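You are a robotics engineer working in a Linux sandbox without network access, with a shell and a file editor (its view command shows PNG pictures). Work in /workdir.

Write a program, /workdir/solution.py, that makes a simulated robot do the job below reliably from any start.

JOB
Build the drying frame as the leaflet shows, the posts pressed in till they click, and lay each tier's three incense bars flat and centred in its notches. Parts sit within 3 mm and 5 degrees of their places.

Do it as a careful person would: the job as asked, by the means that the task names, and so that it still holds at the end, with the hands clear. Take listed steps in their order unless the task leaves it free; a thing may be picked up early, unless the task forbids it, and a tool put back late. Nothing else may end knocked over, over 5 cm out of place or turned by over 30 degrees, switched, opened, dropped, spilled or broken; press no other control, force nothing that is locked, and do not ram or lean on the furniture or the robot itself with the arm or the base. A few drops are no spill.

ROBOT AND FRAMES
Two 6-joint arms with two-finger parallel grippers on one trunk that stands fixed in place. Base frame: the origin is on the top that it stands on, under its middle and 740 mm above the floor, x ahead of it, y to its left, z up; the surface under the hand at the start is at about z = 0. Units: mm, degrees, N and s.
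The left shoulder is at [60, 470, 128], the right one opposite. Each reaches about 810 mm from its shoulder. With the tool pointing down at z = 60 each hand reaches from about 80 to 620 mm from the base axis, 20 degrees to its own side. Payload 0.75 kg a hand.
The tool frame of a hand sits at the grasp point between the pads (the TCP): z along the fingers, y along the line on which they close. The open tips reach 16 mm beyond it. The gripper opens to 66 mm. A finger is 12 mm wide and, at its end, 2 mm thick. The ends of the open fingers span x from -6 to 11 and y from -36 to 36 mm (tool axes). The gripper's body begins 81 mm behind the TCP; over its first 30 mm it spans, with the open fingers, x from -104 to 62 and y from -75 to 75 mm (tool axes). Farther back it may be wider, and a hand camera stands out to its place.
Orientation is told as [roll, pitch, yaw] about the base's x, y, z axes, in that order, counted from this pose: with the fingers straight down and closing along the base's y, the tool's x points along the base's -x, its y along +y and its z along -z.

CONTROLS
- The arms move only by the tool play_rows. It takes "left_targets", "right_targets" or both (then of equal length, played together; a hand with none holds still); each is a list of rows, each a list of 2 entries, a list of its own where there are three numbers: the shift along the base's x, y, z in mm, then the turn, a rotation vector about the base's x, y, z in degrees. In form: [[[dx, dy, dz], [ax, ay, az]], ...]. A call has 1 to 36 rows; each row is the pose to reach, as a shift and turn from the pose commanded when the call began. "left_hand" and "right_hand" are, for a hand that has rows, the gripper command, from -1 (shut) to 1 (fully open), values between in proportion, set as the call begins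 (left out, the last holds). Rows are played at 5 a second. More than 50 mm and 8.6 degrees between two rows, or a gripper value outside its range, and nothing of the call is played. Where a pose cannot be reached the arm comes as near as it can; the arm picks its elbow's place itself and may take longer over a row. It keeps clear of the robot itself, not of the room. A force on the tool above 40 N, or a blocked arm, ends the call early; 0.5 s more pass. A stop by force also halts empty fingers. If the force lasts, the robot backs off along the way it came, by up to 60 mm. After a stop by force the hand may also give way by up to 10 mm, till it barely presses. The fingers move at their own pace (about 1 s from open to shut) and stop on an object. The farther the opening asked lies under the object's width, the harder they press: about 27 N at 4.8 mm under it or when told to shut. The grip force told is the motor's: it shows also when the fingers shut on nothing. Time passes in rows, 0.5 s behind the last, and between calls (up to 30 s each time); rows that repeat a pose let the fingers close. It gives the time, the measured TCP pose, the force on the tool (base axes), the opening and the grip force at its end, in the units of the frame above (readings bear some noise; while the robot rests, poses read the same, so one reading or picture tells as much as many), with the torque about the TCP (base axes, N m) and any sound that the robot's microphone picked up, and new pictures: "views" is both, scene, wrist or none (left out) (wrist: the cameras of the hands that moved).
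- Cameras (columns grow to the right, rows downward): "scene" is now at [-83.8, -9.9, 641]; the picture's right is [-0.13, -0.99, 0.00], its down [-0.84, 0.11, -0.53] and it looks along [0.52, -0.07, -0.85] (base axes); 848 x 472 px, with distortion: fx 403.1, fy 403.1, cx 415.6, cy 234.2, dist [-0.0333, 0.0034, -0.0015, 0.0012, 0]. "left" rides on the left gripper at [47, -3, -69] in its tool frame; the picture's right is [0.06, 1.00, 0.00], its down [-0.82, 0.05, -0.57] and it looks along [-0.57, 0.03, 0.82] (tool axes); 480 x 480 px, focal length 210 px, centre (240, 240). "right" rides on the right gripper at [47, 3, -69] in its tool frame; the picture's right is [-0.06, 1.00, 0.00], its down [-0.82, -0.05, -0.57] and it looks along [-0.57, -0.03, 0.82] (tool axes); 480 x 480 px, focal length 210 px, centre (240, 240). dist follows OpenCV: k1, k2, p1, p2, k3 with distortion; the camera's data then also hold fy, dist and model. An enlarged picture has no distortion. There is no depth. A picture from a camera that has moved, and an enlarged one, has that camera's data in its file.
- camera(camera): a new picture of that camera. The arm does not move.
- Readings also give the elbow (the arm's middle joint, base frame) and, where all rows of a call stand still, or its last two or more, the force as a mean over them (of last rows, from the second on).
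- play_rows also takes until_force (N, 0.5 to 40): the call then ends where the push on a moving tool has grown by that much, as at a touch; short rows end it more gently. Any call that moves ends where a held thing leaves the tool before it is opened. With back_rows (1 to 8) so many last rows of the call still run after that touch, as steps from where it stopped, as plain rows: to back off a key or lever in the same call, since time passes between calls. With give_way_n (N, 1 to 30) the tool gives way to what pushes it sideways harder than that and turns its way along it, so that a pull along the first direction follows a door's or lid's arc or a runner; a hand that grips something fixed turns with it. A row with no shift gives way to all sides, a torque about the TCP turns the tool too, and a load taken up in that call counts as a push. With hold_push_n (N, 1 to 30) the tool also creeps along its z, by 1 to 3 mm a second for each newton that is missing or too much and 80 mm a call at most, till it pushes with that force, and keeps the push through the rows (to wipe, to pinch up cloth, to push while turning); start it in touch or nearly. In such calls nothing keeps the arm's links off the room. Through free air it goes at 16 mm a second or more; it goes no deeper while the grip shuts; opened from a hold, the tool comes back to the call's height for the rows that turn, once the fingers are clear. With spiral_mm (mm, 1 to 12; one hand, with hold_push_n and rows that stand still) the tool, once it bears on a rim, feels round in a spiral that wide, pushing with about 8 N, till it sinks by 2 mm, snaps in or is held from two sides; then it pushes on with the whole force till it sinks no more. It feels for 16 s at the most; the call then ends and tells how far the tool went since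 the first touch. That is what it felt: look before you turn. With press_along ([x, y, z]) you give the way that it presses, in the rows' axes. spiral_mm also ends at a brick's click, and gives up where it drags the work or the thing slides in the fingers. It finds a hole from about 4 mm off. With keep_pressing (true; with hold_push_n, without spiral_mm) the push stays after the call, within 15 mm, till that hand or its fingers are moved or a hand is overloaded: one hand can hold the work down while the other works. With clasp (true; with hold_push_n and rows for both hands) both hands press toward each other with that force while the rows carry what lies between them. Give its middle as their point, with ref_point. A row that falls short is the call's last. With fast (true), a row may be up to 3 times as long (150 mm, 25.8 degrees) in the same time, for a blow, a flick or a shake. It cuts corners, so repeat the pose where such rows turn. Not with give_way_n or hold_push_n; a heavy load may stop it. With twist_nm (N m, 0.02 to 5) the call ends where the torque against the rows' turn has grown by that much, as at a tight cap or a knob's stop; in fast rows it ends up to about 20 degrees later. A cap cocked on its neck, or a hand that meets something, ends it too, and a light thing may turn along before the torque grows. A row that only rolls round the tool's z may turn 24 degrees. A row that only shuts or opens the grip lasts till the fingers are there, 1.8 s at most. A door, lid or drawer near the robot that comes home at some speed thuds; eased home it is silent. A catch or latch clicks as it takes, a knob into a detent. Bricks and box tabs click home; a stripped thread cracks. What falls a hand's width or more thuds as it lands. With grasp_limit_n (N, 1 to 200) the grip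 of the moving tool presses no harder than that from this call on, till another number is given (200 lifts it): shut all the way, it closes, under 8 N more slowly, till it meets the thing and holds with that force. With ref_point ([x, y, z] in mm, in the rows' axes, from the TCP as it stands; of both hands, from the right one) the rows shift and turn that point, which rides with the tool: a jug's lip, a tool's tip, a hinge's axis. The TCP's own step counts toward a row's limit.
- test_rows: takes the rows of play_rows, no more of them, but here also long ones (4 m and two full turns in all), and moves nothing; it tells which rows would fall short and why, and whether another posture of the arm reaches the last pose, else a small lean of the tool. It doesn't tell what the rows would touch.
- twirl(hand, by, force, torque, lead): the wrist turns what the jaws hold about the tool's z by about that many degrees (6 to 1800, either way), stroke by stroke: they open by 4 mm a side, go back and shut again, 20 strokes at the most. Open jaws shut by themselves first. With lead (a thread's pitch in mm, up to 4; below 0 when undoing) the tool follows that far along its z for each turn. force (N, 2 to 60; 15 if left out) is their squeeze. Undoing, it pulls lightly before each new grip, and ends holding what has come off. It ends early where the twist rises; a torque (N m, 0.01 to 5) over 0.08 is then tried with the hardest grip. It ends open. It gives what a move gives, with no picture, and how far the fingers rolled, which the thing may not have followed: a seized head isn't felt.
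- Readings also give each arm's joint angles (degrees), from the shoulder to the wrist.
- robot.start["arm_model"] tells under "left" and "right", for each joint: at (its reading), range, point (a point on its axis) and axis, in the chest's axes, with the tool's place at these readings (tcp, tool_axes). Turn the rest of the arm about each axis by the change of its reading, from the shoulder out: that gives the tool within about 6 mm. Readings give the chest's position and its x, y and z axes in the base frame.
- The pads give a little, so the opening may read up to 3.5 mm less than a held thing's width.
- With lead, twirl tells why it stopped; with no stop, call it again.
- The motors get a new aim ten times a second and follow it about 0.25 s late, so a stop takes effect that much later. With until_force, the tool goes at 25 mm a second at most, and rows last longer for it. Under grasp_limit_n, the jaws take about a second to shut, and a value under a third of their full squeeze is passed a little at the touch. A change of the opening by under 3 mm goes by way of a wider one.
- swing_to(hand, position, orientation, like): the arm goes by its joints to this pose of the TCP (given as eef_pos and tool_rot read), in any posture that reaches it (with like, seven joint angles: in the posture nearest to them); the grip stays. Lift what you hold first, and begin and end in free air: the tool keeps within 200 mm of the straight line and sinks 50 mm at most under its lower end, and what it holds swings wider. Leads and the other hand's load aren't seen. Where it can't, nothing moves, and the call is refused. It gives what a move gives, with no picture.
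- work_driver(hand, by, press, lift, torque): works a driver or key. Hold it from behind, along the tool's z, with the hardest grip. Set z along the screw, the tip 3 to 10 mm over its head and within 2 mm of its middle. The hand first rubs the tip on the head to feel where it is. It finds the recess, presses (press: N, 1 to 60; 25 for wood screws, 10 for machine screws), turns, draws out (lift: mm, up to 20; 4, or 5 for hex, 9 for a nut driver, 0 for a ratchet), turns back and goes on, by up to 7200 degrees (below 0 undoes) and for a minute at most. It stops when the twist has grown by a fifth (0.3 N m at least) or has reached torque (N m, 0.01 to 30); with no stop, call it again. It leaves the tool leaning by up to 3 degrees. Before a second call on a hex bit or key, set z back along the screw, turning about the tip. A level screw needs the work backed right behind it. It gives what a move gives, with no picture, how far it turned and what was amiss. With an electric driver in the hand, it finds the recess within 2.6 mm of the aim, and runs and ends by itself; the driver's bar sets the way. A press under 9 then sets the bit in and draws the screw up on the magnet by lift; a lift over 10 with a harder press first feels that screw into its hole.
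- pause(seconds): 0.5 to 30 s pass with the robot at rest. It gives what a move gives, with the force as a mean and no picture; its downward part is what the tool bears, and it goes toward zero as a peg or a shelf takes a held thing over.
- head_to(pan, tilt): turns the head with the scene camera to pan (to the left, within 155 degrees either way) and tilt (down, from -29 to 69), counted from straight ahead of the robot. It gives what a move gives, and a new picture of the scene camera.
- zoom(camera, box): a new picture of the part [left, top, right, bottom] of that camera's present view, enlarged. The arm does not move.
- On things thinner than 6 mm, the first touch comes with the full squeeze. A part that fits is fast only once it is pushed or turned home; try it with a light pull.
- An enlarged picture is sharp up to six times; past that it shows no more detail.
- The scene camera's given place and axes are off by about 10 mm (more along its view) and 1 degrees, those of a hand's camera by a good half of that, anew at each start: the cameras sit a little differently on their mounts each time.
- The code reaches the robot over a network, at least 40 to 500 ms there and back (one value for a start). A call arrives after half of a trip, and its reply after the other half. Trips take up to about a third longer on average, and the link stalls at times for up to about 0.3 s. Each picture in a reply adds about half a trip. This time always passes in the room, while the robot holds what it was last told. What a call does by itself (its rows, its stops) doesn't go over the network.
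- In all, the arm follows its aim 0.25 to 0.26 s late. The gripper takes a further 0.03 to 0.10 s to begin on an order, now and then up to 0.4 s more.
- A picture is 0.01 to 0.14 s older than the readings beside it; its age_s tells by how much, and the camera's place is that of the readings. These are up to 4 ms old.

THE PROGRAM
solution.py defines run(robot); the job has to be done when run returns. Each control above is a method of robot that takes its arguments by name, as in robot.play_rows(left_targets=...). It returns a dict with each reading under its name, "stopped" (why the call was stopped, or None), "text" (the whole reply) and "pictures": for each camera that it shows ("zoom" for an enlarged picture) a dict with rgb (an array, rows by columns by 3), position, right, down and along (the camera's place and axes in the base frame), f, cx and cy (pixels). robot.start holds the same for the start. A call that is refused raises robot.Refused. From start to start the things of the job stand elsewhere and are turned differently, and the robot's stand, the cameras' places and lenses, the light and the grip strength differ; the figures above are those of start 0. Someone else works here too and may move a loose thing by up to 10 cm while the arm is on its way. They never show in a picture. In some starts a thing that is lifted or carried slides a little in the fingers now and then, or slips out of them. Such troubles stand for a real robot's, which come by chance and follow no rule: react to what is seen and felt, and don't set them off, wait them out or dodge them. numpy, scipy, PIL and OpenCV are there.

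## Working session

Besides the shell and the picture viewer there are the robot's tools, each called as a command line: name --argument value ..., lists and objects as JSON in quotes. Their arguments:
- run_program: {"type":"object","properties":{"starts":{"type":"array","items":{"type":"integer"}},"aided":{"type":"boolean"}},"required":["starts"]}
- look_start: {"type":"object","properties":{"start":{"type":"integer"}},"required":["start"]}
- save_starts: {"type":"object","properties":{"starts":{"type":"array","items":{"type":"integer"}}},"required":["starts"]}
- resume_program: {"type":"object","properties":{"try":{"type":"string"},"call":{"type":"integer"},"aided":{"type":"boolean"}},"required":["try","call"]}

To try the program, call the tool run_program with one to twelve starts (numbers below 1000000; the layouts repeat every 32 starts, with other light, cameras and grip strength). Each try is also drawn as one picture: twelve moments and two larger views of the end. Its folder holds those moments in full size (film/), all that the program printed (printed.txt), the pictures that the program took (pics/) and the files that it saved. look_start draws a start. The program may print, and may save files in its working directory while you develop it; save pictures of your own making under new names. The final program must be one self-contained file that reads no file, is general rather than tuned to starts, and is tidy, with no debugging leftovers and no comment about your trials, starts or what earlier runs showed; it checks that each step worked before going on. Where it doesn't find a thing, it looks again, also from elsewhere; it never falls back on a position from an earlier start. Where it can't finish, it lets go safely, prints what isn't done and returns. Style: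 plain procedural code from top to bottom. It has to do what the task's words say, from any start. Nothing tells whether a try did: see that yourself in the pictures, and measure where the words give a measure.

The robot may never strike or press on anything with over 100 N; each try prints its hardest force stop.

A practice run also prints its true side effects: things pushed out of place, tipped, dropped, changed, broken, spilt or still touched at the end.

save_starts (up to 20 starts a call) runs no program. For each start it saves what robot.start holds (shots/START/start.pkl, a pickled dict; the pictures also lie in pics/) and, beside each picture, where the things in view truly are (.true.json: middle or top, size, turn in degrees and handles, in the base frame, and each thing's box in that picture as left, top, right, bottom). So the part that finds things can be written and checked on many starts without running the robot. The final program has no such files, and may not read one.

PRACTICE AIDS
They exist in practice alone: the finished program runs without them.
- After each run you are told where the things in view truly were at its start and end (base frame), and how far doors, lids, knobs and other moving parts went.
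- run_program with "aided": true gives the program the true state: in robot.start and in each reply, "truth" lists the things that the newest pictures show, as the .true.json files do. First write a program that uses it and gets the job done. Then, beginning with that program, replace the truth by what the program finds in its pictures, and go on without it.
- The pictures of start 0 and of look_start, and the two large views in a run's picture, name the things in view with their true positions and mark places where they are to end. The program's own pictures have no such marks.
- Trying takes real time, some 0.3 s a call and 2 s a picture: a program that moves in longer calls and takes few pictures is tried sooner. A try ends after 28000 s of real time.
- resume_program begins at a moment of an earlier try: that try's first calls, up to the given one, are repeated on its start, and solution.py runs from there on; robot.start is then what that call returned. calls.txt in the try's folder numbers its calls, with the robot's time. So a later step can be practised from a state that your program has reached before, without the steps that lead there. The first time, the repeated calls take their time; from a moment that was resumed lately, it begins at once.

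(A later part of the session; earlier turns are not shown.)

View /workdir/tmp/a.png

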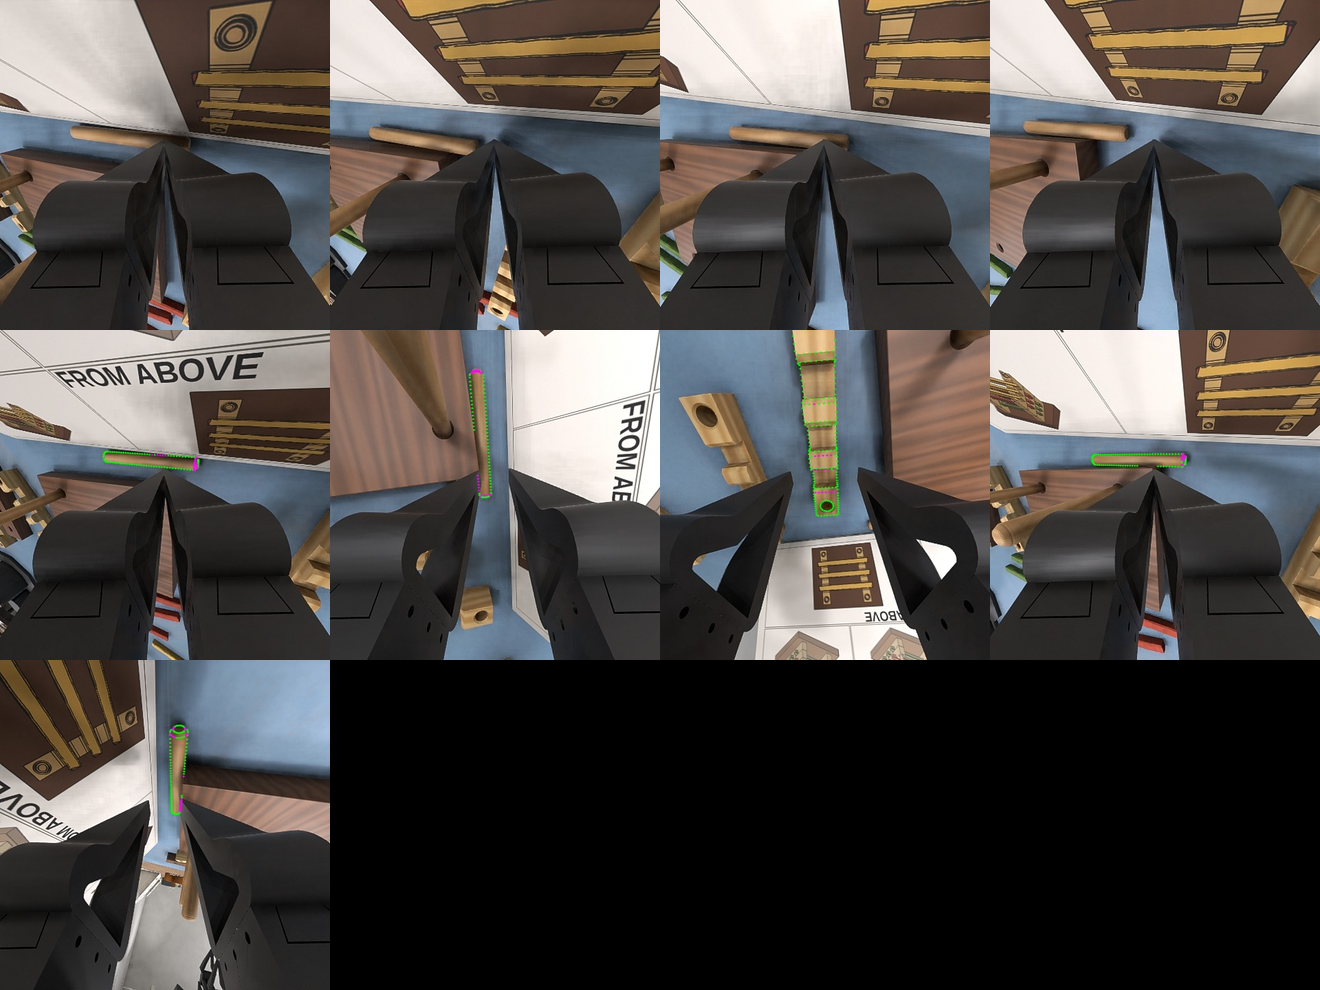

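```bash
cd /workdir; ls; ls runs | tail -8; wc -l src/*.py; cat build.py
```

```text
body.py
build.py
chk.py
cmp.py
dev.py
dev_head.py
e1.py
e2.py
e3.py
ed.py
explib.py
geo0.py
harness.py
inject.py
kin0.py
lint.py
mk.sh
mock.py
mock2.py
mock3.py
mock4.py
old
pics
rp.py
runs
sheet.py
shots
solution.py
src
start0
t1.py
t10.py
t11.py
t12.py
t13.py
t14.py
t15.py
t16.py
t17.py
t18.py
t19.py
t2.py
t20.py
t21.py
t22.py
t23.py
t24.py
t25.py
t26.py
t27.py
t28.py
t29.py
t3.py
t30.py
t31.py
t32.py
t33.py
t34.py
t35.py
t36.py
t37.py
t38.py
t39.py
t4.py
t40.py
t41.py
t42.py
t43.py
t44.py
t45.py
t46.py
t47.py
t48.py
t49.py
t5.py
t50.py
t51.py
t52.py
t53.py
t54.py
t55.py
t56.py
t57.py
t58.py
t59.py
t6.py
t60.py
t61.py
t62.py
t63.py
t64.py
t65.py
t66.py
t67.py
t68.py
t69.py
t7.py
t70.py
t8.py
t9.py
tmp
truth18.py
v.py
vis0.py
028_start140
029_start141
029_start142
029_start143
029_start144
029_start145
029_start146
030_start146
    77 src/a_geo.py
    79 src/b_kin.py
   136 src/c_move.py
   107 src/d_shapes.py
   238 src/e_see.py
   451 src/f_find.py
   199 src/g_plan.py
   120 src/h_cal.py
   233 src/i_grip.py
   325 src/j_hands.py
   177 src/z_run.py
  2142 total
import sys,glob,re
"""python3 build.py final | dev [extra.py]   (a dev build loads its harness from another file)"""
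src=''.join(open(f).read() for f in sorted(glob.glob('src/*.py')))
if sys.argv[1]=='final':
    src=''.join(l for l in src.splitlines(True) if not re.search(r'#D$',l.rstrip())).rstrip()+'\n'
else:
    extra=open(sys.argv[2]).read() if len(sys.argv)>2 else ''
    open('harness.py','w').write(open('dev_head.py').read()+'\n'+extra+'''
_run=run
def run(robot):
    t=_time.time()
    try: _run(_Tap(robot))
    except Exception:
        import traceback; dbg(traceback.format_exc()); print(traceback.format_exc().splitlines()[-1])
    finally: dbg('real',_time.time()-t,'cpu',_time.process_time())
''')
    src+="\nexec(compile(open('/workdir/harness.py').read(),'/workdir/harness.py','exec'),globals())\n"
open('solution.py','w').write(src)
```

```bash
cd /workdir; cat src/a_geo.py src/b_kin.py src/c_move.py src/d_shapes.py
```

```text
"""Builds the drying frame: four posts, then three tiers of two rails and three incense bars.

Lengths are in mm and angles in degrees. Poses are 4x4 matrices in the robot's base frame. A part's own
frame sits in its middle, with x along its length.
"""
from itertools import product
from types import SimpleNamespace as Record

import cv2
import numpy as np
from numpy.linalg import inv, norm
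from scipy.spatial.transform import Rotation

world = Record()


class Trouble(Exception):
    """A step did not work out."""


# ---------------------------------------------------------------- geometry

def unit(v):
    v = np.asarray(v, float)
    return v / np.maximum(norm(v, axis=-1, keepdims=True), 1e-9)


def shift(x=0.0, y=0.0, z=0.0):
    pose = np.eye(4)
    pose[:3, 3] = x, y, z
    return pose


def turn(axis, angle):
    """Rotation about "x", "y" or "z"; an array of angles gives an array of poses."""
    i, j = {"x": (1, 2), "y": (2, 0), "z": (0, 1)}[axis]
    angle = np.radians(angle)
    pose = np.tile(np.eye(4), np.shape(angle) + (1, 1))
    pose[..., i, i] = pose[..., j, j] = np.cos(angle)
    pose[..., j, i] = np.sin(angle)
    pose[..., i, j] = -np.sin(angle)
    return pose


def pose_of(six):
    """The pose of a shift and a rotation vector."""
    pose = shift(*six[:3])
    pose[:3, :3] = cv2.Rodrigues(np.radians(six[3:]))[0]
    return pose


def six_of(pose):
    return np.r_[pose[:3, 3], Rotation.from_matrix(pose[:3, :3]).as_rotvec(degrees=True)]


def nudged(pose, six):
    """The pose shifted along, and turned in place about, the base frame's axes."""
    moved = pose_of(six)
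    moved[:3, :3] = moved[:3, :3] @ pose[:3, :3]
    moved[:3, 3] += pose[:3, 3]
    return moved


def gap(start, end):
    """The nudge that leads from one pose to another."""
    spin = Rotation.from_matrix(end[:3, :3] @ start[:3, :3].T).as_rotvec(degrees=True)
    return np.r_[end[:3, 3] - start[:3, 3], spin]


def carry(pose, points):
    return np.asarray(points) @ np.swapaxes(pose[..., :3, :3], -1, -2) + pose[..., None, :3, 3]


def heading(pose):
    return np.degrees(np.arctan2(pose[1, 0], pose[0, 0]))


# ---------------------------------------------------------------- kinematics

SIDES = {"left": 1, "right": -1}
UPPER_ARM, FOREARM, HAND = np.array([59.55, 0.0, 300.0]), 300.0, 199.75
JOINT_AXES = "zyyzyz"
JOINT_LOW = np.array([-165, -95, 25, -165, -98, -168])
JOINT_HIGH = np.array([165, 66, 168, 165, 120, 168])
DOWN = turn("y", 180)


def links(arm, q):
    """The frames after each of the six joints, and the tool's."""
    q = np.asarray(q, float)
    offsets = [shift(*arm.shoulder), shift(), shift(*UPPER_ARM), shift(z=FOREARM), shift(), shift()]
    frames, frame = [], np.eye(4)
    for joint, (axis, offset) in enumerate(zip(JOINT_AXES, offsets)):
        frame = frame @ offset @ turn(axis, q[..., joint])
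        frames.append(frame)
    return frames + [frame @ shift(z=HAND)]


def tool_at(arm, q):
    return links(arm, q)[-1]


def joints_for(arm, pose):
    """Joint angles for a tool pose or an array of them, elbow up; NaN where it is out of reach."""
    wrist = pose[..., :3, 3] - HAND * pose[..., :3, 2] - arm.shoulder
    out, up = np.hypot(wrist[..., 0], wrist[..., 1]), wrist[..., 2]
    upper, kink = norm(UPPER_ARM), np.arctan2(UPPER_ARM[0], UPPER_ARM[2])
    cosine = (out ** 2 + up ** 2 - upper ** 2 - FOREARM ** 2) / (2 * upper * FOREARM)
    bend = np.arccos(np.where(np.abs(cosine) <= 1, cosine, np.nan))
    lean = np.arctan2(out, up) - np.arctan2(FOREARM * np.sin(bend), upper + FOREARM * np.cos(bend))
    q1, q2, q3 = np.degrees([np.arctan2(wrist[..., 1], wrist[..., 0]), lean - kink, bend + kink])
    rest = turn("y", -q2 - q3) @ turn("z", -q1) @ pose
    q4, q5, q6 = np.degrees([np.arctan2(rest[..., 1, 2], rest[..., 0, 2]),
                             np.arccos(np.clip(rest[..., 2, 2], -1, 1)),
                             np.arctan2(rest[..., 2, 1], -rest[..., 2, 0])])
    return np.stack([q1, q2, q3, q4, q5, q6], -1)


def jacobian(arm, q):
    """The tool's nudge for one degree of each joint."""
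    frames = links(arm, q)
    axes = np.array([frame[:3, "xyz".index(axis)] for frame, axis in zip(frames, JOINT_AXES)])
    levers = frames[-1][:3, 3] - np.array([frame[:3, 3] for frame in frames[:6]])
    return np.vstack([np.radians(np.cross(axes, levers)).T, axes.T])


def weight_torques(arm, q):
    """Roughly what the arm's own weight puts on each joint, in N m."""
    frames = links(arm, q)
    origins = [frame[:3, 3] for frame in frames]
    masses = [(1, 0.8, (origins[1] + origins[2]) / 2), (3, 0.9, (origins[2] + origins[3]) / 2),
              (5, 0.75, carry(frames[6], [[-15, 0, -100]])[0])]
    torques = np.zeros(6)
    for joint, axis in enumerate(JOINT_AXES):
        moment = sum(mass * (centre - origins[joint]) for last, mass, centre in masses if joint <= last)
        axle = frames[joint][:3, "xyz".index(axis)]
        torques[joint] = 9.81e-3 * (moment[0] * axle[1] - moment[1] * axle[0])
    return torques


def read_pose(arm):
    pose = shift(*world.reading[arm.name + "_eef_pos"])
    pose[:3, :3] = Rotation.from_euler("xyz", world.reading[arm.name + "_tool_rot"], degrees=True).as_matrix()
    return pose @ DOWN


def read_joints(arm):
    """The motors' angles, made finer by the tool pose that is read with them."""
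    q = np.array(world.reading[arm.name + "_joint angles"])[[0, 1, 3, 4, 5, 6]]
    q = q * ([-1, 1, 1, -1, 1, -1] if arm.name == "left" else 1)
    weights = np.array([0.5, 0.5, 0.5, 1, 1, 1])
    slope = jacobian(arm, q) * weights[:, None]
    miss = gap(tool_at(arm, q), read_pose(arm)) * weights
    return q + np.linalg.solve(slope.T @ slope + np.eye(6), slope.T @ miss)


# ---------------------------------------------------------------- moving soft arms

# A joint rests at its command + bias + sag * torque - (friction + drag * |torque|) * way of its last move.
LAG = np.array([[0, 0.2, 0, 0, 0, 0], [0, 0.14, 0.15, 0.3, 0.3, 0], [0.3, 0.18, 0.1, 0.2, 0.08, 0.35],
                [0, 0.07, 0.08, 0, 0, 0]]).T
LAG_DOUBT = np.array([[0.2, 0.4, 0.5, 0.25, 0.25, 0.3], [0.01, 0.05, 0.05, 0.3, 0.3, 0.01],
                      [0.08, 0.2, 0.15, 0.1, 0.08, 0.15], [0, 0.03, 0.03, 0, 0, 0]]).T
STIFFNESS = np.radians([260, 260, 260, 60, 80, 40])
EMPTY = 5.0


def new_arm(name):
    arm = Record(name=name, shoulder=np.array([60.0, 470.0 * SIDES[name], 128.0]), offsets=np.zeros(6),
                 lag=LAG.copy(), lag_doubt=np.array([np.diag(row ** 2) for row in LAG_DOUBT]), load=None,
                 adrift=False)
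    arm.command = tool_at(arm, read_joints(arm) - LAG[:, 1] * weight_torques(arm, read_joints(arm)))
    return arm


def joints(arm):
    """The true joint angles."""
    return read_joints(arm) + arm.offsets


def tool(arm):
    return tool_at(arm, joints(arm))


def opening(arm):
    return world.reading[arm.name + "_width"]


def play(arm, poses, **options):
    """Sends commanded poses as rows. Returns why they were stopped, or None."""
    steps = []
    for before, pose in zip([arm.command, *poses], poses):
        way = gap(before, pose)
        count = int(max(norm(way[:3]) / 45, norm(way[3:]) / 8)) + 1
        steps += [nudged(before, way * part / count) for part in range(1, count + 1)]
    for first in range(0, len(steps), 36):
        batch = steps[first:first + 36]
        rows = [gap(arm.command, pose).reshape(2, 3).tolist() for pose in batch]
        world.reading = world.robot.play_rows(**{arm.name + "_targets": rows}, **options)
        world.snapped |= "snap" in str(world.reading.get("heard"))
        arm.adrift |= bool(world.reading["stopped"])
        arm.command = resting_command(arm) if world.reading["stopped"] else batch[-1]
        if arm.load and opening(arm) < EMPTY:
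            raise Trouble(f"the {arm.load.kind} has slipped out")
        if world.reading["stopped"]:
            return world.reading["stopped"]
    return None


def set_grip(arm, width, **options):
    play(arm, [arm.command], **{arm.name + "_hand": float(np.clip(width / 33 - 1, -1, 1))}, **options)


def lag_terms(arm, q, way):
    torques = weight_torques(arm, q)
    return np.c_[np.ones(6), torques, -way, -way * np.abs(torques)]


def command_for(arm, q, way):
    """The joint command that brings the joints to q against their weight and friction."""
    return q - arm.offsets - (arm.lag * lag_terms(arm, q, way)).sum(1)


def resting_command(arm):
    """The command under which the joints rest where they are. After a stop it is known in no other way."""
    return tool_at(arm, command_for(arm, joints(arm), np.zeros(6)))


def learn_lag(arm, q, way, travel):
    """Updates the lag model with how far the joints have come to rest from q."""
    miss, terms = np.clip(joints(arm) - q, -1, 1), lag_terms(arm, q, way)
    for joint in np.flatnonzero(way):
        doubt, row = arm.lag_doubt[joint], terms[joint]
        doubt += np.diag([0.02, 0, 0.008, 0]) ** 2 * (1 + travel / 40)
        gain = doubt @ row / (row @ doubt @ row + 0.18 ** 2)
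        arm.lag[joint] += gain * miss[joint]
        arm.lag[joint, 2:] = arm.lag[joint, 2:].clip(0, 1)
        doubt -= np.outer(gain, row @ doubt)


def row_lengths(poses, step):
    """How many rows each step between poses needs."""
    cosine = (np.einsum("nij,nij->n", poses[1:, :3, :3], poses[:-1, :3, :3]) - 1) / 2
    return np.maximum(norm(np.diff(poses[:, :3, 3], axis=0), axis=1) / step,
                      np.degrees(np.arccos(np.clip(cosine, -1, 1))) / 6)


def follow(arm, path, step=30.0, free=True):
    """Runs along a path of joint angles, eases in to its end and lets the joints rest there."""
    path = np.vstack([joints(arm), path])
    poses = tool_at(arm, path)
    done = np.r_[0, np.cumsum(row_lengths(poses, step) + 1e-6)]
    left = np.r_[0, np.cumsum(np.minimum(0.08 * 2.0 ** np.arange(int(done[-1]) + 6).clip(0, 5), 1))]
    marks = done[-1] - left[left < done[-1]][::-1]
    commands, anchor, way = [], path[0], np.zeros(6)
    for q in np.array([np.interp(marks, done, column) for column in path.T]).T:
        moved = np.abs(q - anchor) > 0.015
        way, anchor = np.where(moved, np.sign(q - anchor), way), np.where(moved, q, anchor)
        commands.append(command_for(arm, q, way))
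    commands += [commands[-1], commands[-1], command_for(arm, path[-1], np.zeros(6))]
    stopped = play(arm, tool_at(arm, commands))
    if free and not stopped and arm.adrift:
        arm.command, arm.adrift = resting_command(arm), np.abs(path[-1] - path[0]).min() < 1
    elif free and not stopped:
        learn_lag(arm, path[-1], way, norm(poses[-1, :3, 3] - poses[0, :3, 3]))
    return stopped


def push_down(arm, pose, force, sway=0.0):
    """Bears down at a tool pose with about that force; with sway, it also rubs round in a circle."""
    q = joints_for(arm, pose)
    if np.isnan(q).any():
        raise Trouble("the place is out of reach")
    bend = -force * np.degrees(jacobian(arm, q)[2]) / 1000 / STIFFNESS
    command = tool_at(arm, command_for(arm, q, np.clip(bend / 0.2, -1, 1)) + bend)
    poses = [nudged(arm.command, gap(arm.command, command) * part / 3) for part in (1, 2, 3)]
    poses += [nudged(command, sway * np.array([np.cos(angle), np.sin(angle), 0, 0, 0, 0.25 * np.sin(2 * angle)]))
              for angle in np.radians(np.arange(0, 450, 30)) if sway]
    return play(arm, poses + [command] * 3)


def joint_line(start, end):
    return np.linspace(start, end, int(np.abs(end - start).max() / 2) + 2)


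def tool_line(arm, start, end):
    """Joint angles along the straight line between two tool poses."""
    way = gap(start, end)
    count = int(max(norm(way[:3]) / 8, norm(way[3:]) / 2)) + 2
    return joints_for(arm, np.array([nudged(start, way * part) for part in np.linspace(0, 1, count)]))


# ---------------------------------------------------------------- the things and their edges

# Hue range and least strength, in a plane of log colour ratios that is set by the blue of the table.
HUES = {"table": (110, 180, 0.06), "green": (-145, -97, 0.17), "pale": (-97, -52, 0.2), "brown": (-52, -29, 0.17),
        "red": (-29, 5, 0.2)}
COLOURS = [*HUES, "grey", "robot"]
CORNERS = np.array([[x, y, z] for x in (-1, 1) for y in (-1, 1) for z in (-1, 1)], float)


def edge(start, end, face1, face2, crease=1.0, step=3.0):
    """Points along an edge. A row holds the point, its direction, the normals of the two faces that
    meet there, and how well the edge shows when it is not on the outline."""
    start, end = np.array(start, float), np.array(end, float)
    count = max(1, round(norm(end - start) / step))
    points = start + np.outer((np.arange(count) + 0.5) / count, end - start)
    return np.c_[points, np.tile(np.r_[unit(end - start), unit(face1), unit(face2), crease], (count, 1))]


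def ring(x, y, z, radius, face1, face2, count=20):
    """A level circular edge; its faces' normals are given as (outward, upward)."""
    angle = (np.arange(count) + 0.5) * 2 * np.pi / count
    out, up = np.c_[np.cos(angle), np.sin(angle), 0 * angle], np.array([0, 0, 1.0])
    return np.c_[[x, y, z] + radius * out, np.cross(up, out), face1[0] * out + face1[1] * up,
                 face2[0] * out + face2[1] * up, np.ones(count)]


def prism(profile, width, step=3.0):
    """The edges of a counter-clockwise (x, z) profile that is drawn out along y."""
    points = np.insert(np.array(profile, float), 1, 0, axis=1)
    ways = np.roll(points, -1, 0) - points
    faces, half, edges = np.cross([0, 1, 0], ways), np.array([0, width / 2, 0]), []
    for i, point in enumerate(points):
        edges += [edge(point + side, point + ways[i] + side, faces[i], side, step=step) for side in (half, -half)]
        if faces[i - 1] @ ways[i] < 0:
            edges.append(edge(point - half, point + half, faces[i - 1], faces[i], step=step))
    return np.vstack(edges)


def placed_edges(pose, edges):
    directions = edges[:, 3:12].reshape(-1, 3, 3) @ pose[:3, :3].T
    return np.c_[carry(pose, edges[:, :3]), directions.reshape(-1, 9), edges[:, 12:]]


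def shape(colour, size, edges, blocks=None):
    """Blocks are the (middle, size) of the boxes that hide what lies behind the thing."""
    blocks = np.array(blocks or [((0, 0, 0), size)], float)
    return Record(colour=colour, size=np.array(size, float), blocks=blocks,
                  edges=np.c_[edges, np.full(len(edges), COLOURS.index(colour))])


def slab_shape(colour, length, width, height, holes=(), foot=0.0, step=3.0):
    x, z = length / 2, height / 2
    edges = [prism([(-x, foot - z), (x, foot - z), (x, z), (-x, z)], width, step)]
    edges += [ring(hx, hy, z - 1.7, 6.17, (-0.7, 0.7), (-0.7, 0.7)) for hx, hy in holes]
    blocks = [((0, 0, foot / 2 - bool(holes)), (length, width, height - foot - 2 * bool(holes)))]
    return shape(colour, (length, width, height), np.vstack(edges), blocks)


def rail_shape():
    profile = [(-74.3, -14), (74.3, -14), (74.3, 14)]
    for x in NOTCHES[::-1]:
        profile += [(x + 11.8, 14), (x + 9, 10.9), (x + 9, 1), (x - 9, 1), (x - 9, 10.9), (x - 11.8, 14)]
    edges = [prism(profile + [(-74.3, 14)], 22)]
    edges += [ring(x, 0, 12.7, 6.5, (-0.7, 0.7), (-0.7, 0.7)) for x in (-HOLE_X, HOLE_X)]
    teeth = [((x, 0, -1), (length, 22, 26)) for x, length in ((-59, 30), (-17, 14), (17, 14), (59, 30))]
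    return shape("pale", (148, 22, 28), np.vstack(edges), teeth + [((0, 0, -6.5), (148, 22, 15))])


def bar_shape(colour, length):
    """A bar's edges are rounded and its ends may be cut askew, so only the middle of each end is drawn."""
    x, y, z = length / 2, 7, 4.5
    signs = list(product((-1, 1), repeat=2))
    edges = [edge((2 - x, v * y, w * z), (x - 2, v * y, w * z), (0, v, 0), (0, 0, w)) for v, w in signs]
    edges += [edge((u * x, -1.6, w * z), (u * x, 1.6, w * z), (u, 0, 0), (0, 0, w), step=0.4) for u, w in signs]
    return shape(colour, (165, 15, 11), np.vstack(edges), [((0, 0, 0), (length, 2 * y, 2 * z))])


def post_shape():
    end, edges = POST_LENGTH / 2, []
    for angle in range(0, 360, 15):
        before, middle, after = turn("z", angle + np.array([-7.5, 0, 7.5]))[:, :3, 0]
        edges.append(edge(6 * middle - [0, 0, end - 2], 6 * middle + [0, 0, end - 2], before, after, crease=0))
    for up in (-1, 1):
        edges += [ring(0, 0, up * (end - 2), 6, (1, 0), (0.7, 0.7 * up), 28),
                  ring(0, 0, up * end, 4, (0, up), (0.7, 0.7 * up), 28)]
    edges = placed_edges(turn("y", 90), np.vstack(edges))
    edges[:, 12] *= 0.5
    return shape("pale", (POST_LENGTH, 12, 12), edges, [((0, 0, 0), (POST_LENGTH - 1, 8.6, 8.6))])


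HOLE_X, HOLE_Y, NOTCHES, POST_LENGTH = 63.0, 60.0, (-34.0, 0.0, 34.0), 108.0
HOLES = [(x, y) for y in (-HOLE_Y, HOLE_Y) for x in (HOLE_X, -HOLE_X)]
TIERS = ("green", "red", "yellow")
SHAPES = {"base": slab_shape("brown", 172, 200, 24, HOLES, foot=3, step=4), "rail": rail_shape(),
          "holder": slab_shape("brown", 190, 50, 24), "post": post_shape(),
          "green": bar_shape("green", 164.3), "red": bar_shape("red", 164.5), "yellow": bar_shape("pale", 160.4)}


def finger_shape(width):
    """The edges of the finger ends that a hand's camera sees, in the tool frame."""
    points = np.array([[12.96, 13.13, -10], [7.84, 1.54, 15.87], [7.84, 0, 15.87], [-0.85, 0, 15.87]])
    points, faces = points + [0, width / 2, 0], [[1, 0.5, 0.5], [1, 0, 0.5], [0, -1, 0]]
    edges = [edge(start * side, end * side, face * side, [0, 0, 0], step=1.2)
             for side in np.array([[1, 1, 1], [1, -1, 1]]) for start, end, face in zip(points, points[1:], faces)]
    return shape("grey", (0, 0, 0), np.vstack(edges))
```

```bash
cd /workdir; cat src/e_see.py src/g_plan.py
```

```text
# ---------------------------------------------------------------- fitting models to pictures

def guess(pose, doubt, parts=()):
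    """A pose to be refined by pictures. Doubt is the spread of a shift and turn in its own frame, as six
    numbers or a matrix; parts are the (shape, pose in that frame) that move with it."""
    doubt = np.diag(doubt) if np.ndim(doubt) == 1 else doubt
    edges = np.vstack([placed_edges(at, part.edges) for part, at in parts] or [np.zeros((0, 14))])
    return Record(first=pose, pose=pose, doubt=np.array(doubt, float), steps=np.zeros(6), parts=parts, edges=edges)


def set_steps(body, steps):
    body.steps, body.pose = steps, body.first @ pose_of(body.doubt @ steps)


def told_pose(picture):
    pose = shift(*picture["position"])
    pose[:3, :3] = Rotation.from_matrix(np.c_[picture["right"], picture["down"], picture["along"]]).as_matrix()
    return pose


def make_view(camera, picture, pose, doubt):
    """Sorts a picture's pixels by colour and readies it for edge finding. The table in a camera's first
    picture sets its colour balance and brightness. Where red is overexposed, yellow would pass for green."""
    rgb = picture["rgb"].astype(np.float32)
    soft = cv2.GaussianBlur(rgb, (0, 0), 0.8) + 4
    warm, cold, light = np.log(soft[..., 0] / soft[..., 1]), np.log(soft[..., 2] / soft[..., 1]), soft.mean(-1)
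    if camera not in world.balance:
        lit = light > 0.55 * np.percentile(light, 80)
        blue = lit & (cold - warm > np.percentile((cold - warm)[lit], 92) - 0.15)
        world.balance[camera] = np.median(warm[blue]) + 0.2, np.median(cold[blue]) - 0.12, np.median(light[blue])
    warm_cast, cold_cast, table_light = world.balance[camera]
    warm, cold = warm - warm_cast, cold - cold_cast
    hue, strength = np.degrees(np.arctan2(cold, warm)), np.hypot(warm, cold) - 3 / light
    glaring = rgb[..., 0] > 248
    hue, strength = np.where(glaring, hue.clip(-90), hue), strength * (1 + 0.4 * glaring)
    masks = {name: (low <= hue) & (hue < high) & (strength > least) for name, (low, high, least) in HUES.items()}
    masks["grey"] = (light < 0.75 * table_light) & ~np.any(list(masks.values()), 0)
    masks["robot"] = cv2.morphologyEx(masks["grey"].astype(np.uint8), cv2.MORPH_OPEN, np.ones((7, 7))) > 0
    layers = cv2.GaussianBlur(np.vstack([masks[name] for name in COLOURS]) * np.uint8(255), (0, 0), 0.8)
    smooth = cv2.GaussianBlur(rgb, (0, 0), 0.6) * np.float32(120 / table_light)
    contrast = np.dstack([0.6 * smooth.mean(-1), 1.5 * (smooth[..., [0, 2]] - smooth[..., [1]])])
    return Record(masks=masks, layers=layers, blurred={}, contrast=contrast, eye=guess(pose, doubt), f=picture["f"],
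                  rgb=picture["rgb"],  #D
                  centre=np.array([picture["cx"], picture["cy"]]) - 0.5, size=np.array(rgb.shape[1::-1]))


def project(view, points, pose=np.eye(4)):
    """The pixels of points that ride on a pose, or on each of an array of poses."""
    lens = np.array([[view.f, 0, view.centre[0]], [0, view.f, view.centre[1]], [0, 0, 1]])
    scaled = carry(lens @ (inv(view.eye.pose) @ pose)[..., :3, :], points)
    return scaled[..., :2] / np.maximum(scaled[..., 2:], 1)


def sample(image, pixels):
    return cv2.remap(image, pixels.astype(np.float32), None, cv2.INTER_LINEAR, borderMode=cv2.BORDER_REPLICATE)


def colour_at(view, layers, colours, pixels):
    """How much each row of pixels has of its colour."""
    pixels = pixels.astype(np.float32)
    pixels[..., 1] = pixels[..., 1].clip(0, view.size[1] - 1)
    pixels[..., 1] += view.size[1] * np.reshape(colours, (-1, 1))
    return sample(layers, pixels) / np.float32(255)


def blocks_of(parts):
    """The hiding boxes of (shape, pose) pairs, a little shrunk so that they spare their own edges."""
    return [(pose @ shift(*middle), size / 2 - 0.3) for part, pose in parts for middle, size in part.blocks]


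def hidden(eye, points, blocks):
    result = np.zeros(len(points), bool)
    for pose, half in blocks:
        start = (points - pose[:3, 3]) @ pose[:3, :3]
        ray = (eye - points) @ pose[:3, :3] + 1e-9
        one, other = (-half - start) / ray, (half - start) / ray
        near, far = np.minimum(one, other).max(1), np.maximum(one, other).min(1)
        result |= (half > 0).all() & (near < far) & (far > 0) & (near < 1)
    return result


def edges_in_view(view, body, blocks):
    """The body's edge points that the view shows, and how they move in it with the body and the camera."""
    eye = view.eye.pose[:3, 3]
    edges = placed_edges(body.pose, body.edges)
    sight = unit(eye - edges[:, :3])
    facing = np.c_[(sight * edges[:, 6:9]).sum(1), (sight * edges[:, 9:12]).sum(1)]
    two_faced = edges[:, 9:12].any(1)
    rim = facing.min(1) < 0.03
    pixels = project(view, edges[:, :3])
    keep = ((facing.max(1) > 0.03) | ~two_faced) & (rim | (edges[:, 12] > 0))
    keep &= ((pixels > 3) & (pixels < view.size - 4)).all(1) & ((edges[:, :3] - eye) @ view.eye.pose[:3, 2] > 15)
    keep[keep] = ~hidden(eye, edges[keep, :3], blocks)
    edges, pixels, rim, own = edges[keep], pixels[keep], rim[keep], body.edges[keep, :3]
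    along = unit(project(view, edges[:, :3] + 0.2 * edges[:, 3:6]) - pixels)
    across = along[:, ::-1] * [1, -1]
    outward = project(view, edges[:, :3] + 0.2 * (edges[:, 6:9] + edges[:, 9:12])) - pixels
    across *= np.where((outward * across).sum(1) < 0, -1, 1)[:, None]
    local = carry(inv(view.eye.pose), edges[:, :3])
    pull = np.c_[across, -(across * local[:, :2]).sum(1) / local[:, 2]] * view.f / local[:, 2:]
    own_pull = pull @ (inv(view.eye.pose) @ body.pose)[:3, :3]
    return Record(pixels=pixels, along=along, across=across, rim=rim, colours=edges[:, 13],
                  by_body=np.c_[own_pull, np.radians(np.cross(own, own_pull))] @ body.doubt,
                  by_eye=-np.c_[pull, np.radians(np.cross(local, pull))] @ view.eye.doubt)


def match_edges(view, seen, reach):
    """For each model point: how far across its edge the best real edge lies, and how much to trust it."""
    offsets = np.arange(-reach - 1.5, reach + 1.51, 0.5)
    across = seen.across[:, None]
    lines = seen.pixels[:, None] + across * offsets[:, None]
    profile = sum(sample(view.contrast, lines + seen.along[:, None] * side) for side in (-1.2, 0, 1.2)) / 3
    slope = norm(profile[:, 4:] - profile[:, :-4], axis=2)
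    before, here, after, offsets, lines = slope[:, :-2], slope[:, 1:-1], slope[:, 2:], offsets[3:-3], lines[:, 3:-3]
    inside, outside = (colour_at(view, view.layers, seen.colours, lines + side * across) for side in (-3, 3))
    likely = np.where(seen.rim[:, None], (0.05 + 0.95 * inside) * (1 - 0.6 * outside), 0.03 + 0.47 * inside * outside)
    robot = colour_at(view, view.layers, np.full(len(lines), COLOURS.index("robot")), lines + 3 * across)
    likely *= (1 - 0.8 * robot * seen.rim[:, None]) * (here >= before) * (here > after)
    best = np.arange(len(lines)), np.argmax(likely * np.sqrt(here) * np.exp(-0.5 * (offsets / reach) ** 2), 1)
    bend = np.minimum(before[best] - 2 * here[best] + after[best], -1e-6)
    miss = offsets[best[1]] + 0.25 * np.clip((before[best] - after[best]) / bend, -1, 1)
    return miss, likely[best] * np.clip((here[best] - 3) / 12, 0, 1)


def take_best(view, body, seen, trials, margin, by_contrast=False):
    """Makes that step of the body and the camera after which the outline best hugs the body's colour."""
    if margin not in view.blurred:
        view.blurred[margin] = cv2.blur(cv2.blur(view.layers, (margin + 1,) * 2), (margin + 1,) * 2)
    rim = np.flatnonzero(seen.rim)[::seen.rim.sum() // 160 + 1]
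    layers, colours, out = view.blurred[margin], seen.colours[rim], margin * seen.across[rim, None]
    moved = seen.pixels[rim, None] + (np.c_[seen.by_body, seen.by_eye][rim] @ trials.T)[..., None] * out / margin
    inside, outside = colour_at(view, layers, colours, moved - out), colour_at(view, layers, colours, moved + out)
    robot = colour_at(view, layers, np.full(len(rim), COLOURS.index("robot")), moved + out)
    merit = inside - outside
    if by_contrast:
        step = norm(sample(view.contrast, moved + out) - sample(view.contrast, moved - out), axis=2)
        merit += inside * np.minimum(step / 25, 1)
    trials = trials + np.r_[body.steps, view.eye.steps]
    best = trials[np.argmax((merit * (1 - 0.7 * robot)).sum(0) - 0.3 * (trials ** 2).sum(1))]
    set_steps(body, best[:6])
    set_steps(view.eye, best[6:])


def search(view, body, blocks):
    """Tries many poses within the doubt, ever more finely, and then slides the body along its length."""
    random = np.random.default_rng(0)
    for spread in 1.2 / 2 ** np.arange(7):
        seen = edges_in_view(view, body, blocks)
        if seen.rim.sum() < 8:
            return
        slopes = np.c_[seen.by_body, seen.by_eye][seen.rim]
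        scatter = spread * np.sqrt((slopes ** 2).sum(1).mean())
        if scatter < 1.5:
            break
        _, gains, ways = np.linalg.svd(slopes, full_matrices=False)
        ways = ways[gains > 0.08 * gains[0]]
        sizes = spread * np.linspace(0, 1, min(500 * len(ways), 2000)) ** 0.3
        trials = random.normal(size=(len(sizes), len(ways))) @ ways * sizes[:, None]
        take_best(view, body, seen, trials, 2 if scatter < 12 else 4 if scatter < 24 else 8)
    lengthwise = np.r_[unit(np.linalg.pinv(body.doubt)[:, 0]), np.zeros(6)]
    take_best(view, body, seen, np.outer(np.linspace(-3, 3, 121), lengthwise), 2, by_contrast=True)


def fit(views, bodies, others=(), sought=None, reaches=(6, 4, 3, 2)):
    """Moves bodies and cameras within their doubts till the models' edges lie on the pictures' edges.
    Each body gets its match (0 to 1) and the share of its outline that was in sight, both per view.
    Returns the certainty (inverse covariance) of all the steps."""
    def blocks():
        return blocks_of([(part, body.pose @ at) for body in bodies for part, at in body.parts] + list(others))

    for body in bodies if sought is None else sought:
        search(views[0], body, blocks())
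    moving = list(bodies) + [view.eye for view in views]
    for reach in reaches:
        slopes, misses, trusts, boxes = [], [], [], blocks()
        for b, body in enumerate(bodies):
            body.match, body.shown = np.zeros((2, len(views)))
            for v, view in enumerate(views):
                seen = edges_in_view(view, body, boxes)
                if not len(seen.pixels):
                    continue
                miss, trust = match_edges(view, seen, reach)
                slope = np.zeros((len(miss), len(moving), 6))
                slope[:, b], slope[:, len(bodies) + v] = seen.by_body, seen.by_eye
                slopes.append(slope.reshape(len(miss), -1))
                misses.append(miss)
                trusts.append(trust)
                body.match[v], body.shown[v] = judge(view, seen, miss, trust)
                body.__dict__.setdefault("dots", {})[v] = seen.pixels, (np.abs(miss) < 1.5) & (trust > 0.1)  #D
        steps = np.concatenate([each.steps for each in moving])
        certainty, change = np.eye(len(steps)), np.zeros(len(steps))
        if not slopes:
            break
        slope, miss, trust = np.vstack(slopes), np.concatenate(misses), np.concatenate(trusts)
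        for scale in reach * np.array([1, 0.6, 0.4, 0.3, 0.25, 0.25]):
            weight = trust / (1 + ((slope @ change - miss) / scale) ** 2) ** 2 / (reach / 2) ** 2
            certainty = slope.T @ (slope * weight[:, None]) + np.eye(len(steps))
            change = np.linalg.solve(certainty, slope.T @ (weight * miss) - steps)
        for each, new in zip(moving, (steps + change).reshape(-1, 6)):
            set_steps(each, new)
    return certainty


def judge(view, seen, miss, trust):
    """The share of the outline that lies on real edges, and how many of its points the robot leaves free."""
    dark = np.full(len(miss), COLOURS.index("robot"))
    behind_robot = colour_at(view, view.layers, dark, seen.pixels[:, None] + 3 * seen.across[:, None])[:, 0] > 0.5
    free = seen.rim & ~behind_robot
    return ((np.abs(miss) < 1.5) & (trust > 0.15))[free].sum() / max(free.sum(), 8), free.sum()


def zoom_view(box, doubt=(0, 0, 0, 0, 0, 0)):
    picture = world.robot.zoom(camera="scene", box=[int(side) for side in box])["pictures"]["zoom"]
    return make_view("scene", picture, told_pose(picture) @ world.scene_error, doubt)


def scene_view(around=None, doubt=(0, 0, 0, 0, 0, 0)):
    """A new picture of the scene camera: all of it, or enlarged around some points."""
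    if around is None:
        return zoom_view([0, 0, *world.scene.size], doubt)
    pixels = project(world.scene, around)
    half = np.max((np.ptp(pixels, axis=0) / 2 + 12) / world.scene.size).clip(0.09, 0.5) * world.scene.size
    middle = np.clip((pixels.min(0) + pixels.max(0)) / 2, half, world.scene.size - half)
    return zoom_view(np.r_[middle - half, middle + half], doubt)


def aim_head(pan, tilt):
    world.reading, world.pan = world.robot.head_to(pan=pan, tilt=tilt), pan
    picture = world.reading["pictures"]["scene"]
    world.scene = make_view("scene", picture, told_pose(picture) @ world.scene_error, np.zeros(6))


def hand_view(arm):
    """A new picture of the hand's camera, with the arm's readings at that time."""
    play(arm, [arm.command], views="wrist")
    return make_view(arm.name, world.reading["pictures"][arm.name], tool(arm) @ arm.mount, np.zeros(6))


# ---------------------------------------------------------------- keeping clear of things

FAR_ENOUGH, TRAVEL_ROOM, WORK_ROOM = 30.0, 20.0, 3.0
# Slices of a finger: x range, thickness, z range.
FINGER = [(-4, 10, 3.7, 10, 16), (-6, 11, 6, 5, 10), (-8, 12, 8.2, 0, 5), (-13, 14, 12.5, -10, 0),
          (-22, 20, 18, -30, -10), (-32, 28, 26, -81, -30)]
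# Boxes of the arm: the frame they ride on and two opposite corners.
ARM_BOXES = [(1, (-25, -36, 130), (75, 36, 315)), (2, (-30, -30, 0), (30, 30, 285)),
             (6, (-116, -24, -140), (-28, 24, -81)), (6, (-28, -76, -111), (28, 76, -81)),
             (6, (28, -13, -111), (63, 13, -68)), (6, (-38, -38, -228), (38, 38, -111))]


def box(low, high, pose=np.eye(4)):
    low, high = np.array(low, float), np.array(high, float)
    return pose @ shift(*(low + high) / 2), np.abs(high - low) / 2


def arm_boxes(arm, path, width, load=None):
    """The arm's boxes all along a path; load is a held (shape, pose in the tool frame)."""
    frames = links(arm, np.atleast_2d(path))
    boxes = [(frame, *box(low, high)) for frame, low, high in ARM_BOXES]
    boxes += [(6, *box((x0, side * width / 2, z0), (x1, side * (width / 2 + thick), z1)))
              for side in (-1, 1) for x0, x1, thick, z0, z1 in FINGER]
    if load:
        boxes.append((6, load[1], load[0].size / 2))
    return np.stack([frames[frame] @ pose for frame, pose, _ in boxes], 1), np.array([half for *_, half in boxes])


def obstacles(arm, *left_out, extra=(), brush=(0, 0, 0)):
    """All the boxes that this arm has to keep clear of. Brush is how far along x, y and z it may graze things."""
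    foot, low, high = world.leaflet
    boxes = [box((-400, -900, -50), (900, 900, -1.5 - brush[2])), box((world.far, -900, 0), (1200, 900, 900)),
             box((-400, -1000, 0), (900, world.right, 900)),
             box((0, low, 0), (80, high, 320), shift(foot) @ turn("y", 29)),
             box((-36, -36, 0), (36, 36, 800)), box((-52, -52, 0), (52, 52, 20))]
    for each in world.arms:
        x, y, z = each.shoulder
        boxes += [box((x - 92, y - 92, 0), (x + 92, y + 92, 25)), box((x - 58, y - 58, 0), (x + 58, y + 58, z + 35))]
        if each is not arm:
            poses, halves = arm_boxes(each, each.rest, 66)
            boxes += zip(poses[0], halves)
    things = without(world.things, *[each.load for each in world.arms], *left_out)
    boxes += [(pose, (part.size / 2 - brush @ pose[:3, :3] ** 2).clip(1)) for part, pose in parts_of(things)]
    boxes += [(pose, part.size / 2) for part, pose in extra]
    return np.array([pose for pose, _ in boxes]), np.array([half for _, half in boxes])


def separation(pose_a, half_a, pose_b, half_b):
    """For pairs of boxes: the widest gap between them along any of their separating axes."""
    a, b = np.swapaxes(pose_a[:, :3, :3], 1, 2), np.swapaxes(pose_b[:, :3, :3], 1, 2)
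    axes = unit(np.concatenate([a, b, np.cross(a[:, :, None], b[:, None]).reshape(-1, 9, 3) + 1e-6], 1))
    spans = np.abs(axes @ pose_a[:, :3, :3]) @ half_a[..., None] + np.abs(axes @ pose_b[:, :3, :3]) @ half_b[..., None]
    return (np.abs(axes @ (pose_b[:, :3, 3:] - pose_a[:, :3, 3:])) - spans).max((1, 2))


def room_at(arm, postures, width, around, load=None):
    """The room that the arm has in each of these postures; below zero where it cannot be."""
    postures = np.atleast_2d(postures)
    if len(postures) > 400:
        return np.concatenate([room_at(arm, half, width, around, load) for half in np.array_split(postures, 2)])
    possible = ((postures > JOINT_LOW) & (postures < JOINT_HIGH)).all(1)
    rooms = np.full(len(postures), -1.0)
    if not possible.any():
        return rooms
    poses, halves = arm_boxes(arm, postures[possible], width, load)
    room = np.full(len(poses), FAR_ENOUGH)
    spans, other_spans = ((np.abs(p[..., :3, :3]) @ h[..., None])[..., 0] for p, h in ((poses, halves), around))
    apart = np.abs(poses[:, :, None, :3, 3] - around[0][:, :3, 3]) - spans[:, :, None] - other_spans
    point, own, other = np.nonzero(apart.max(-1) < FAR_ENOUGH)
    np.minimum.at(room, point, separation(poses[point, own], halves[own], around[0][other], around[1][other]))
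    point, link, own = np.array(np.meshgrid(range(len(poses)), [0, 1], [2, 3, len(halves) - 1])).reshape(3, -1)
    np.minimum.at(room, point, 3 * separation(poses[point, link], halves[link], poses[point, own], halves[own]))
    rooms[possible] = room
    return rooms


def room_along(arm, path, width, around, load=None):
    """The room at each point of a path; there is none where the joints would have to jump."""
    smooth = np.r_[True, np.abs(np.diff(path, axis=0)).max(1) < 25]
    return np.where(smooth, room_at(arm, path, width, around, load), -1.0)


def way_out(arm, pose, width, around, load=None):
    """A straight path from a tool pose into the open, as steep and then as short as can be; or None."""
    least = min(WORK_ROOM, room_at(arm, joints_for(arm, pose), width, around, load)[0] - 0.3)
    slopes = [(turn("z", np.arange(0, 360, 24)) @ turn("y", lean))[:, :3, 2] for lean in (12, 25, 45, 70)]
    for ways in [[np.array([0, 0, 1.0]), -pose[:3, 2]]] + slopes:
        paths = []
        for path in [tool_line(arm, pose, shift(*200 * way) @ pose) for way in ways]:
            room = room_along(arm, path, width, around, load)
            ends = np.flatnonzero((room > TRAVEL_ROOM + 2) & (np.minimum.accumulate(room) > max(least, 0)))
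            if len(ends):
                paths.append((ends[0] - room[:ends[0] + 1].min(), path[:ends[0] + 1]))
        if paths:
            return min(paths, key=lambda each: each[0])[1]
    return None


def way_up(arm, width, around, load):
    """From a tight spot straight up: into the open, or as far as the arm reaches."""
    path = np.vstack([joints(arm), tool_line(arm, tool(arm), shift(z=160) @ tool(arm))[1:]])
    path = path[np.logical_and.accumulate(((path > JOINT_LOW - 3) & (path < JOINT_HIGH + 3)).all(1))]
    if not len(path):
        return joints(arm)[None]
    clear = np.flatnonzero(room_at(arm, path, width, around, load) > TRAVEL_ROOM + 2)
    return path[:clear[0] + 1] if len(clear) else path


def way_between(arm, start, end, width, around, load=None):
    """A path through the open between two joint positions: direct, or else by way of one or two others."""
    def free(one, other):
        return room_along(arm, joint_line(one, other), width, around, load).min() >= least

    least = min(TRAVEL_ROOM, room_at(arm, start, width, around, load)[0] - 1)
    if free(start, end):
        return joint_line(start, end)
    random = np.random.default_rng(0)
    vias = start + (end - start) * random.uniform(0, 1, (600, 1))
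    detours = random.normal([0, -15, 0, 0, 0, 0], [20, 20, 25, 25, 30, 40], (600, 6))
    vias += detours * random.uniform(0.2, 1.5, (600, 1))
    vias = list(vias[room_at(arm, vias, width, around, load) >= FAR_ENOUGH])
    weights = np.array([2, 2, 1.5, 1, 1, 0.7])
    vias.sort(key=lambda via: norm((via - start) * weights) + norm((via - end) * weights))
    firsts, lasts = [], []
    for via in vias:
        firsts += [via] if free(start, via) else []
        lasts += [via] if free(via, end) else []
        for first, last in [(a, b) for a in firsts for b in lasts if a is via or b is via][::-1][:12]:
            if free(first, last):
                return np.vstack([joint_line(start, first), joint_line(first, last), joint_line(last, end)])
    raise Trouble("there is no free way for the arm")


def load_of(arm):
    return (SHAPES[arm.load.kind], arm.in_hand) if arm.load else None


def run_path(arm, path, step=30.0):
    """Follows a path that should be free, and makes sure that the arm has got to its end."""
    stopped = follow(arm, path, step)
    if stopped:
        raise Trouble(f"the {arm.name} arm was stopped: {stopped}")
    if norm(gap(tool(arm), tool_at(arm, path[-1]))[:3]) > 15:
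        raise Trouble(f"the {arm.name} arm fell short")


def go_to(arm, pose):
    """Takes the tool out into the open, across, and in to the pose."""
    width, around, load = opening(arm), obstacles(arm), load_of(arm)
    leave, enter = (way_out(arm, end, width, around, load) for end in (tool(arm), pose))
    if leave is None:
        leave = way_up(arm, width, around, load)
    if enter is None:
        raise Trouble("there is no free way to that place")
    across = way_between(arm, leave[-1], enter[-1], width, around, load)
    arm.parked = False
    if len(leave) > 3:
        run_path(arm, leave, 14)
    else:
        across = np.vstack([leave, across])
    if len(enter) > 3:
        run_path(arm, across)
        run_path(arm, enter[::-1], 14)
    else:
        run_path(arm, np.vstack([across, enter[::-1]]))


def park(*arms):
    for arm in arms:
        if not arm.parked:
            go_to(arm, tool_at(arm, arm.rest))
            arm.parked = True


def go_straight(arm, pose, step=12.0, free=True):
    """Moves the tool along a straight line. Returns by how much the pads miss their goal."""
    path = tool_line(arm, tool(arm), pose)
    if np.isnan(path).any():
        raise Trouble("the place is out of reach")
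    stopped = follow(arm, path, step, free)
    if stopped:
        raise Trouble(f"the {arm.name} arm was stopped: {stopped}")
    return (carry(tool(arm), [PAD]) - carry(pose, [PAD]))[0]


def miss_of(arm, pose, points):
    """How far points that the tool carries lie from where they would at that pose; height counts half."""
    return norm((carry(tool(arm), points) - carry(pose, points)) * [1, 1, 0.5], axis=1).max()


def settle(arm, pose, points, within):
    """Brings the tool to a nearby pose, till the points that it carries are that close to their goals."""
    for _ in range(5):
        dbg("settle", gap(pose, tool(arm)))  #D
        if miss_of(arm, pose, points) < within:
            return
        go_straight(arm, pose)
```

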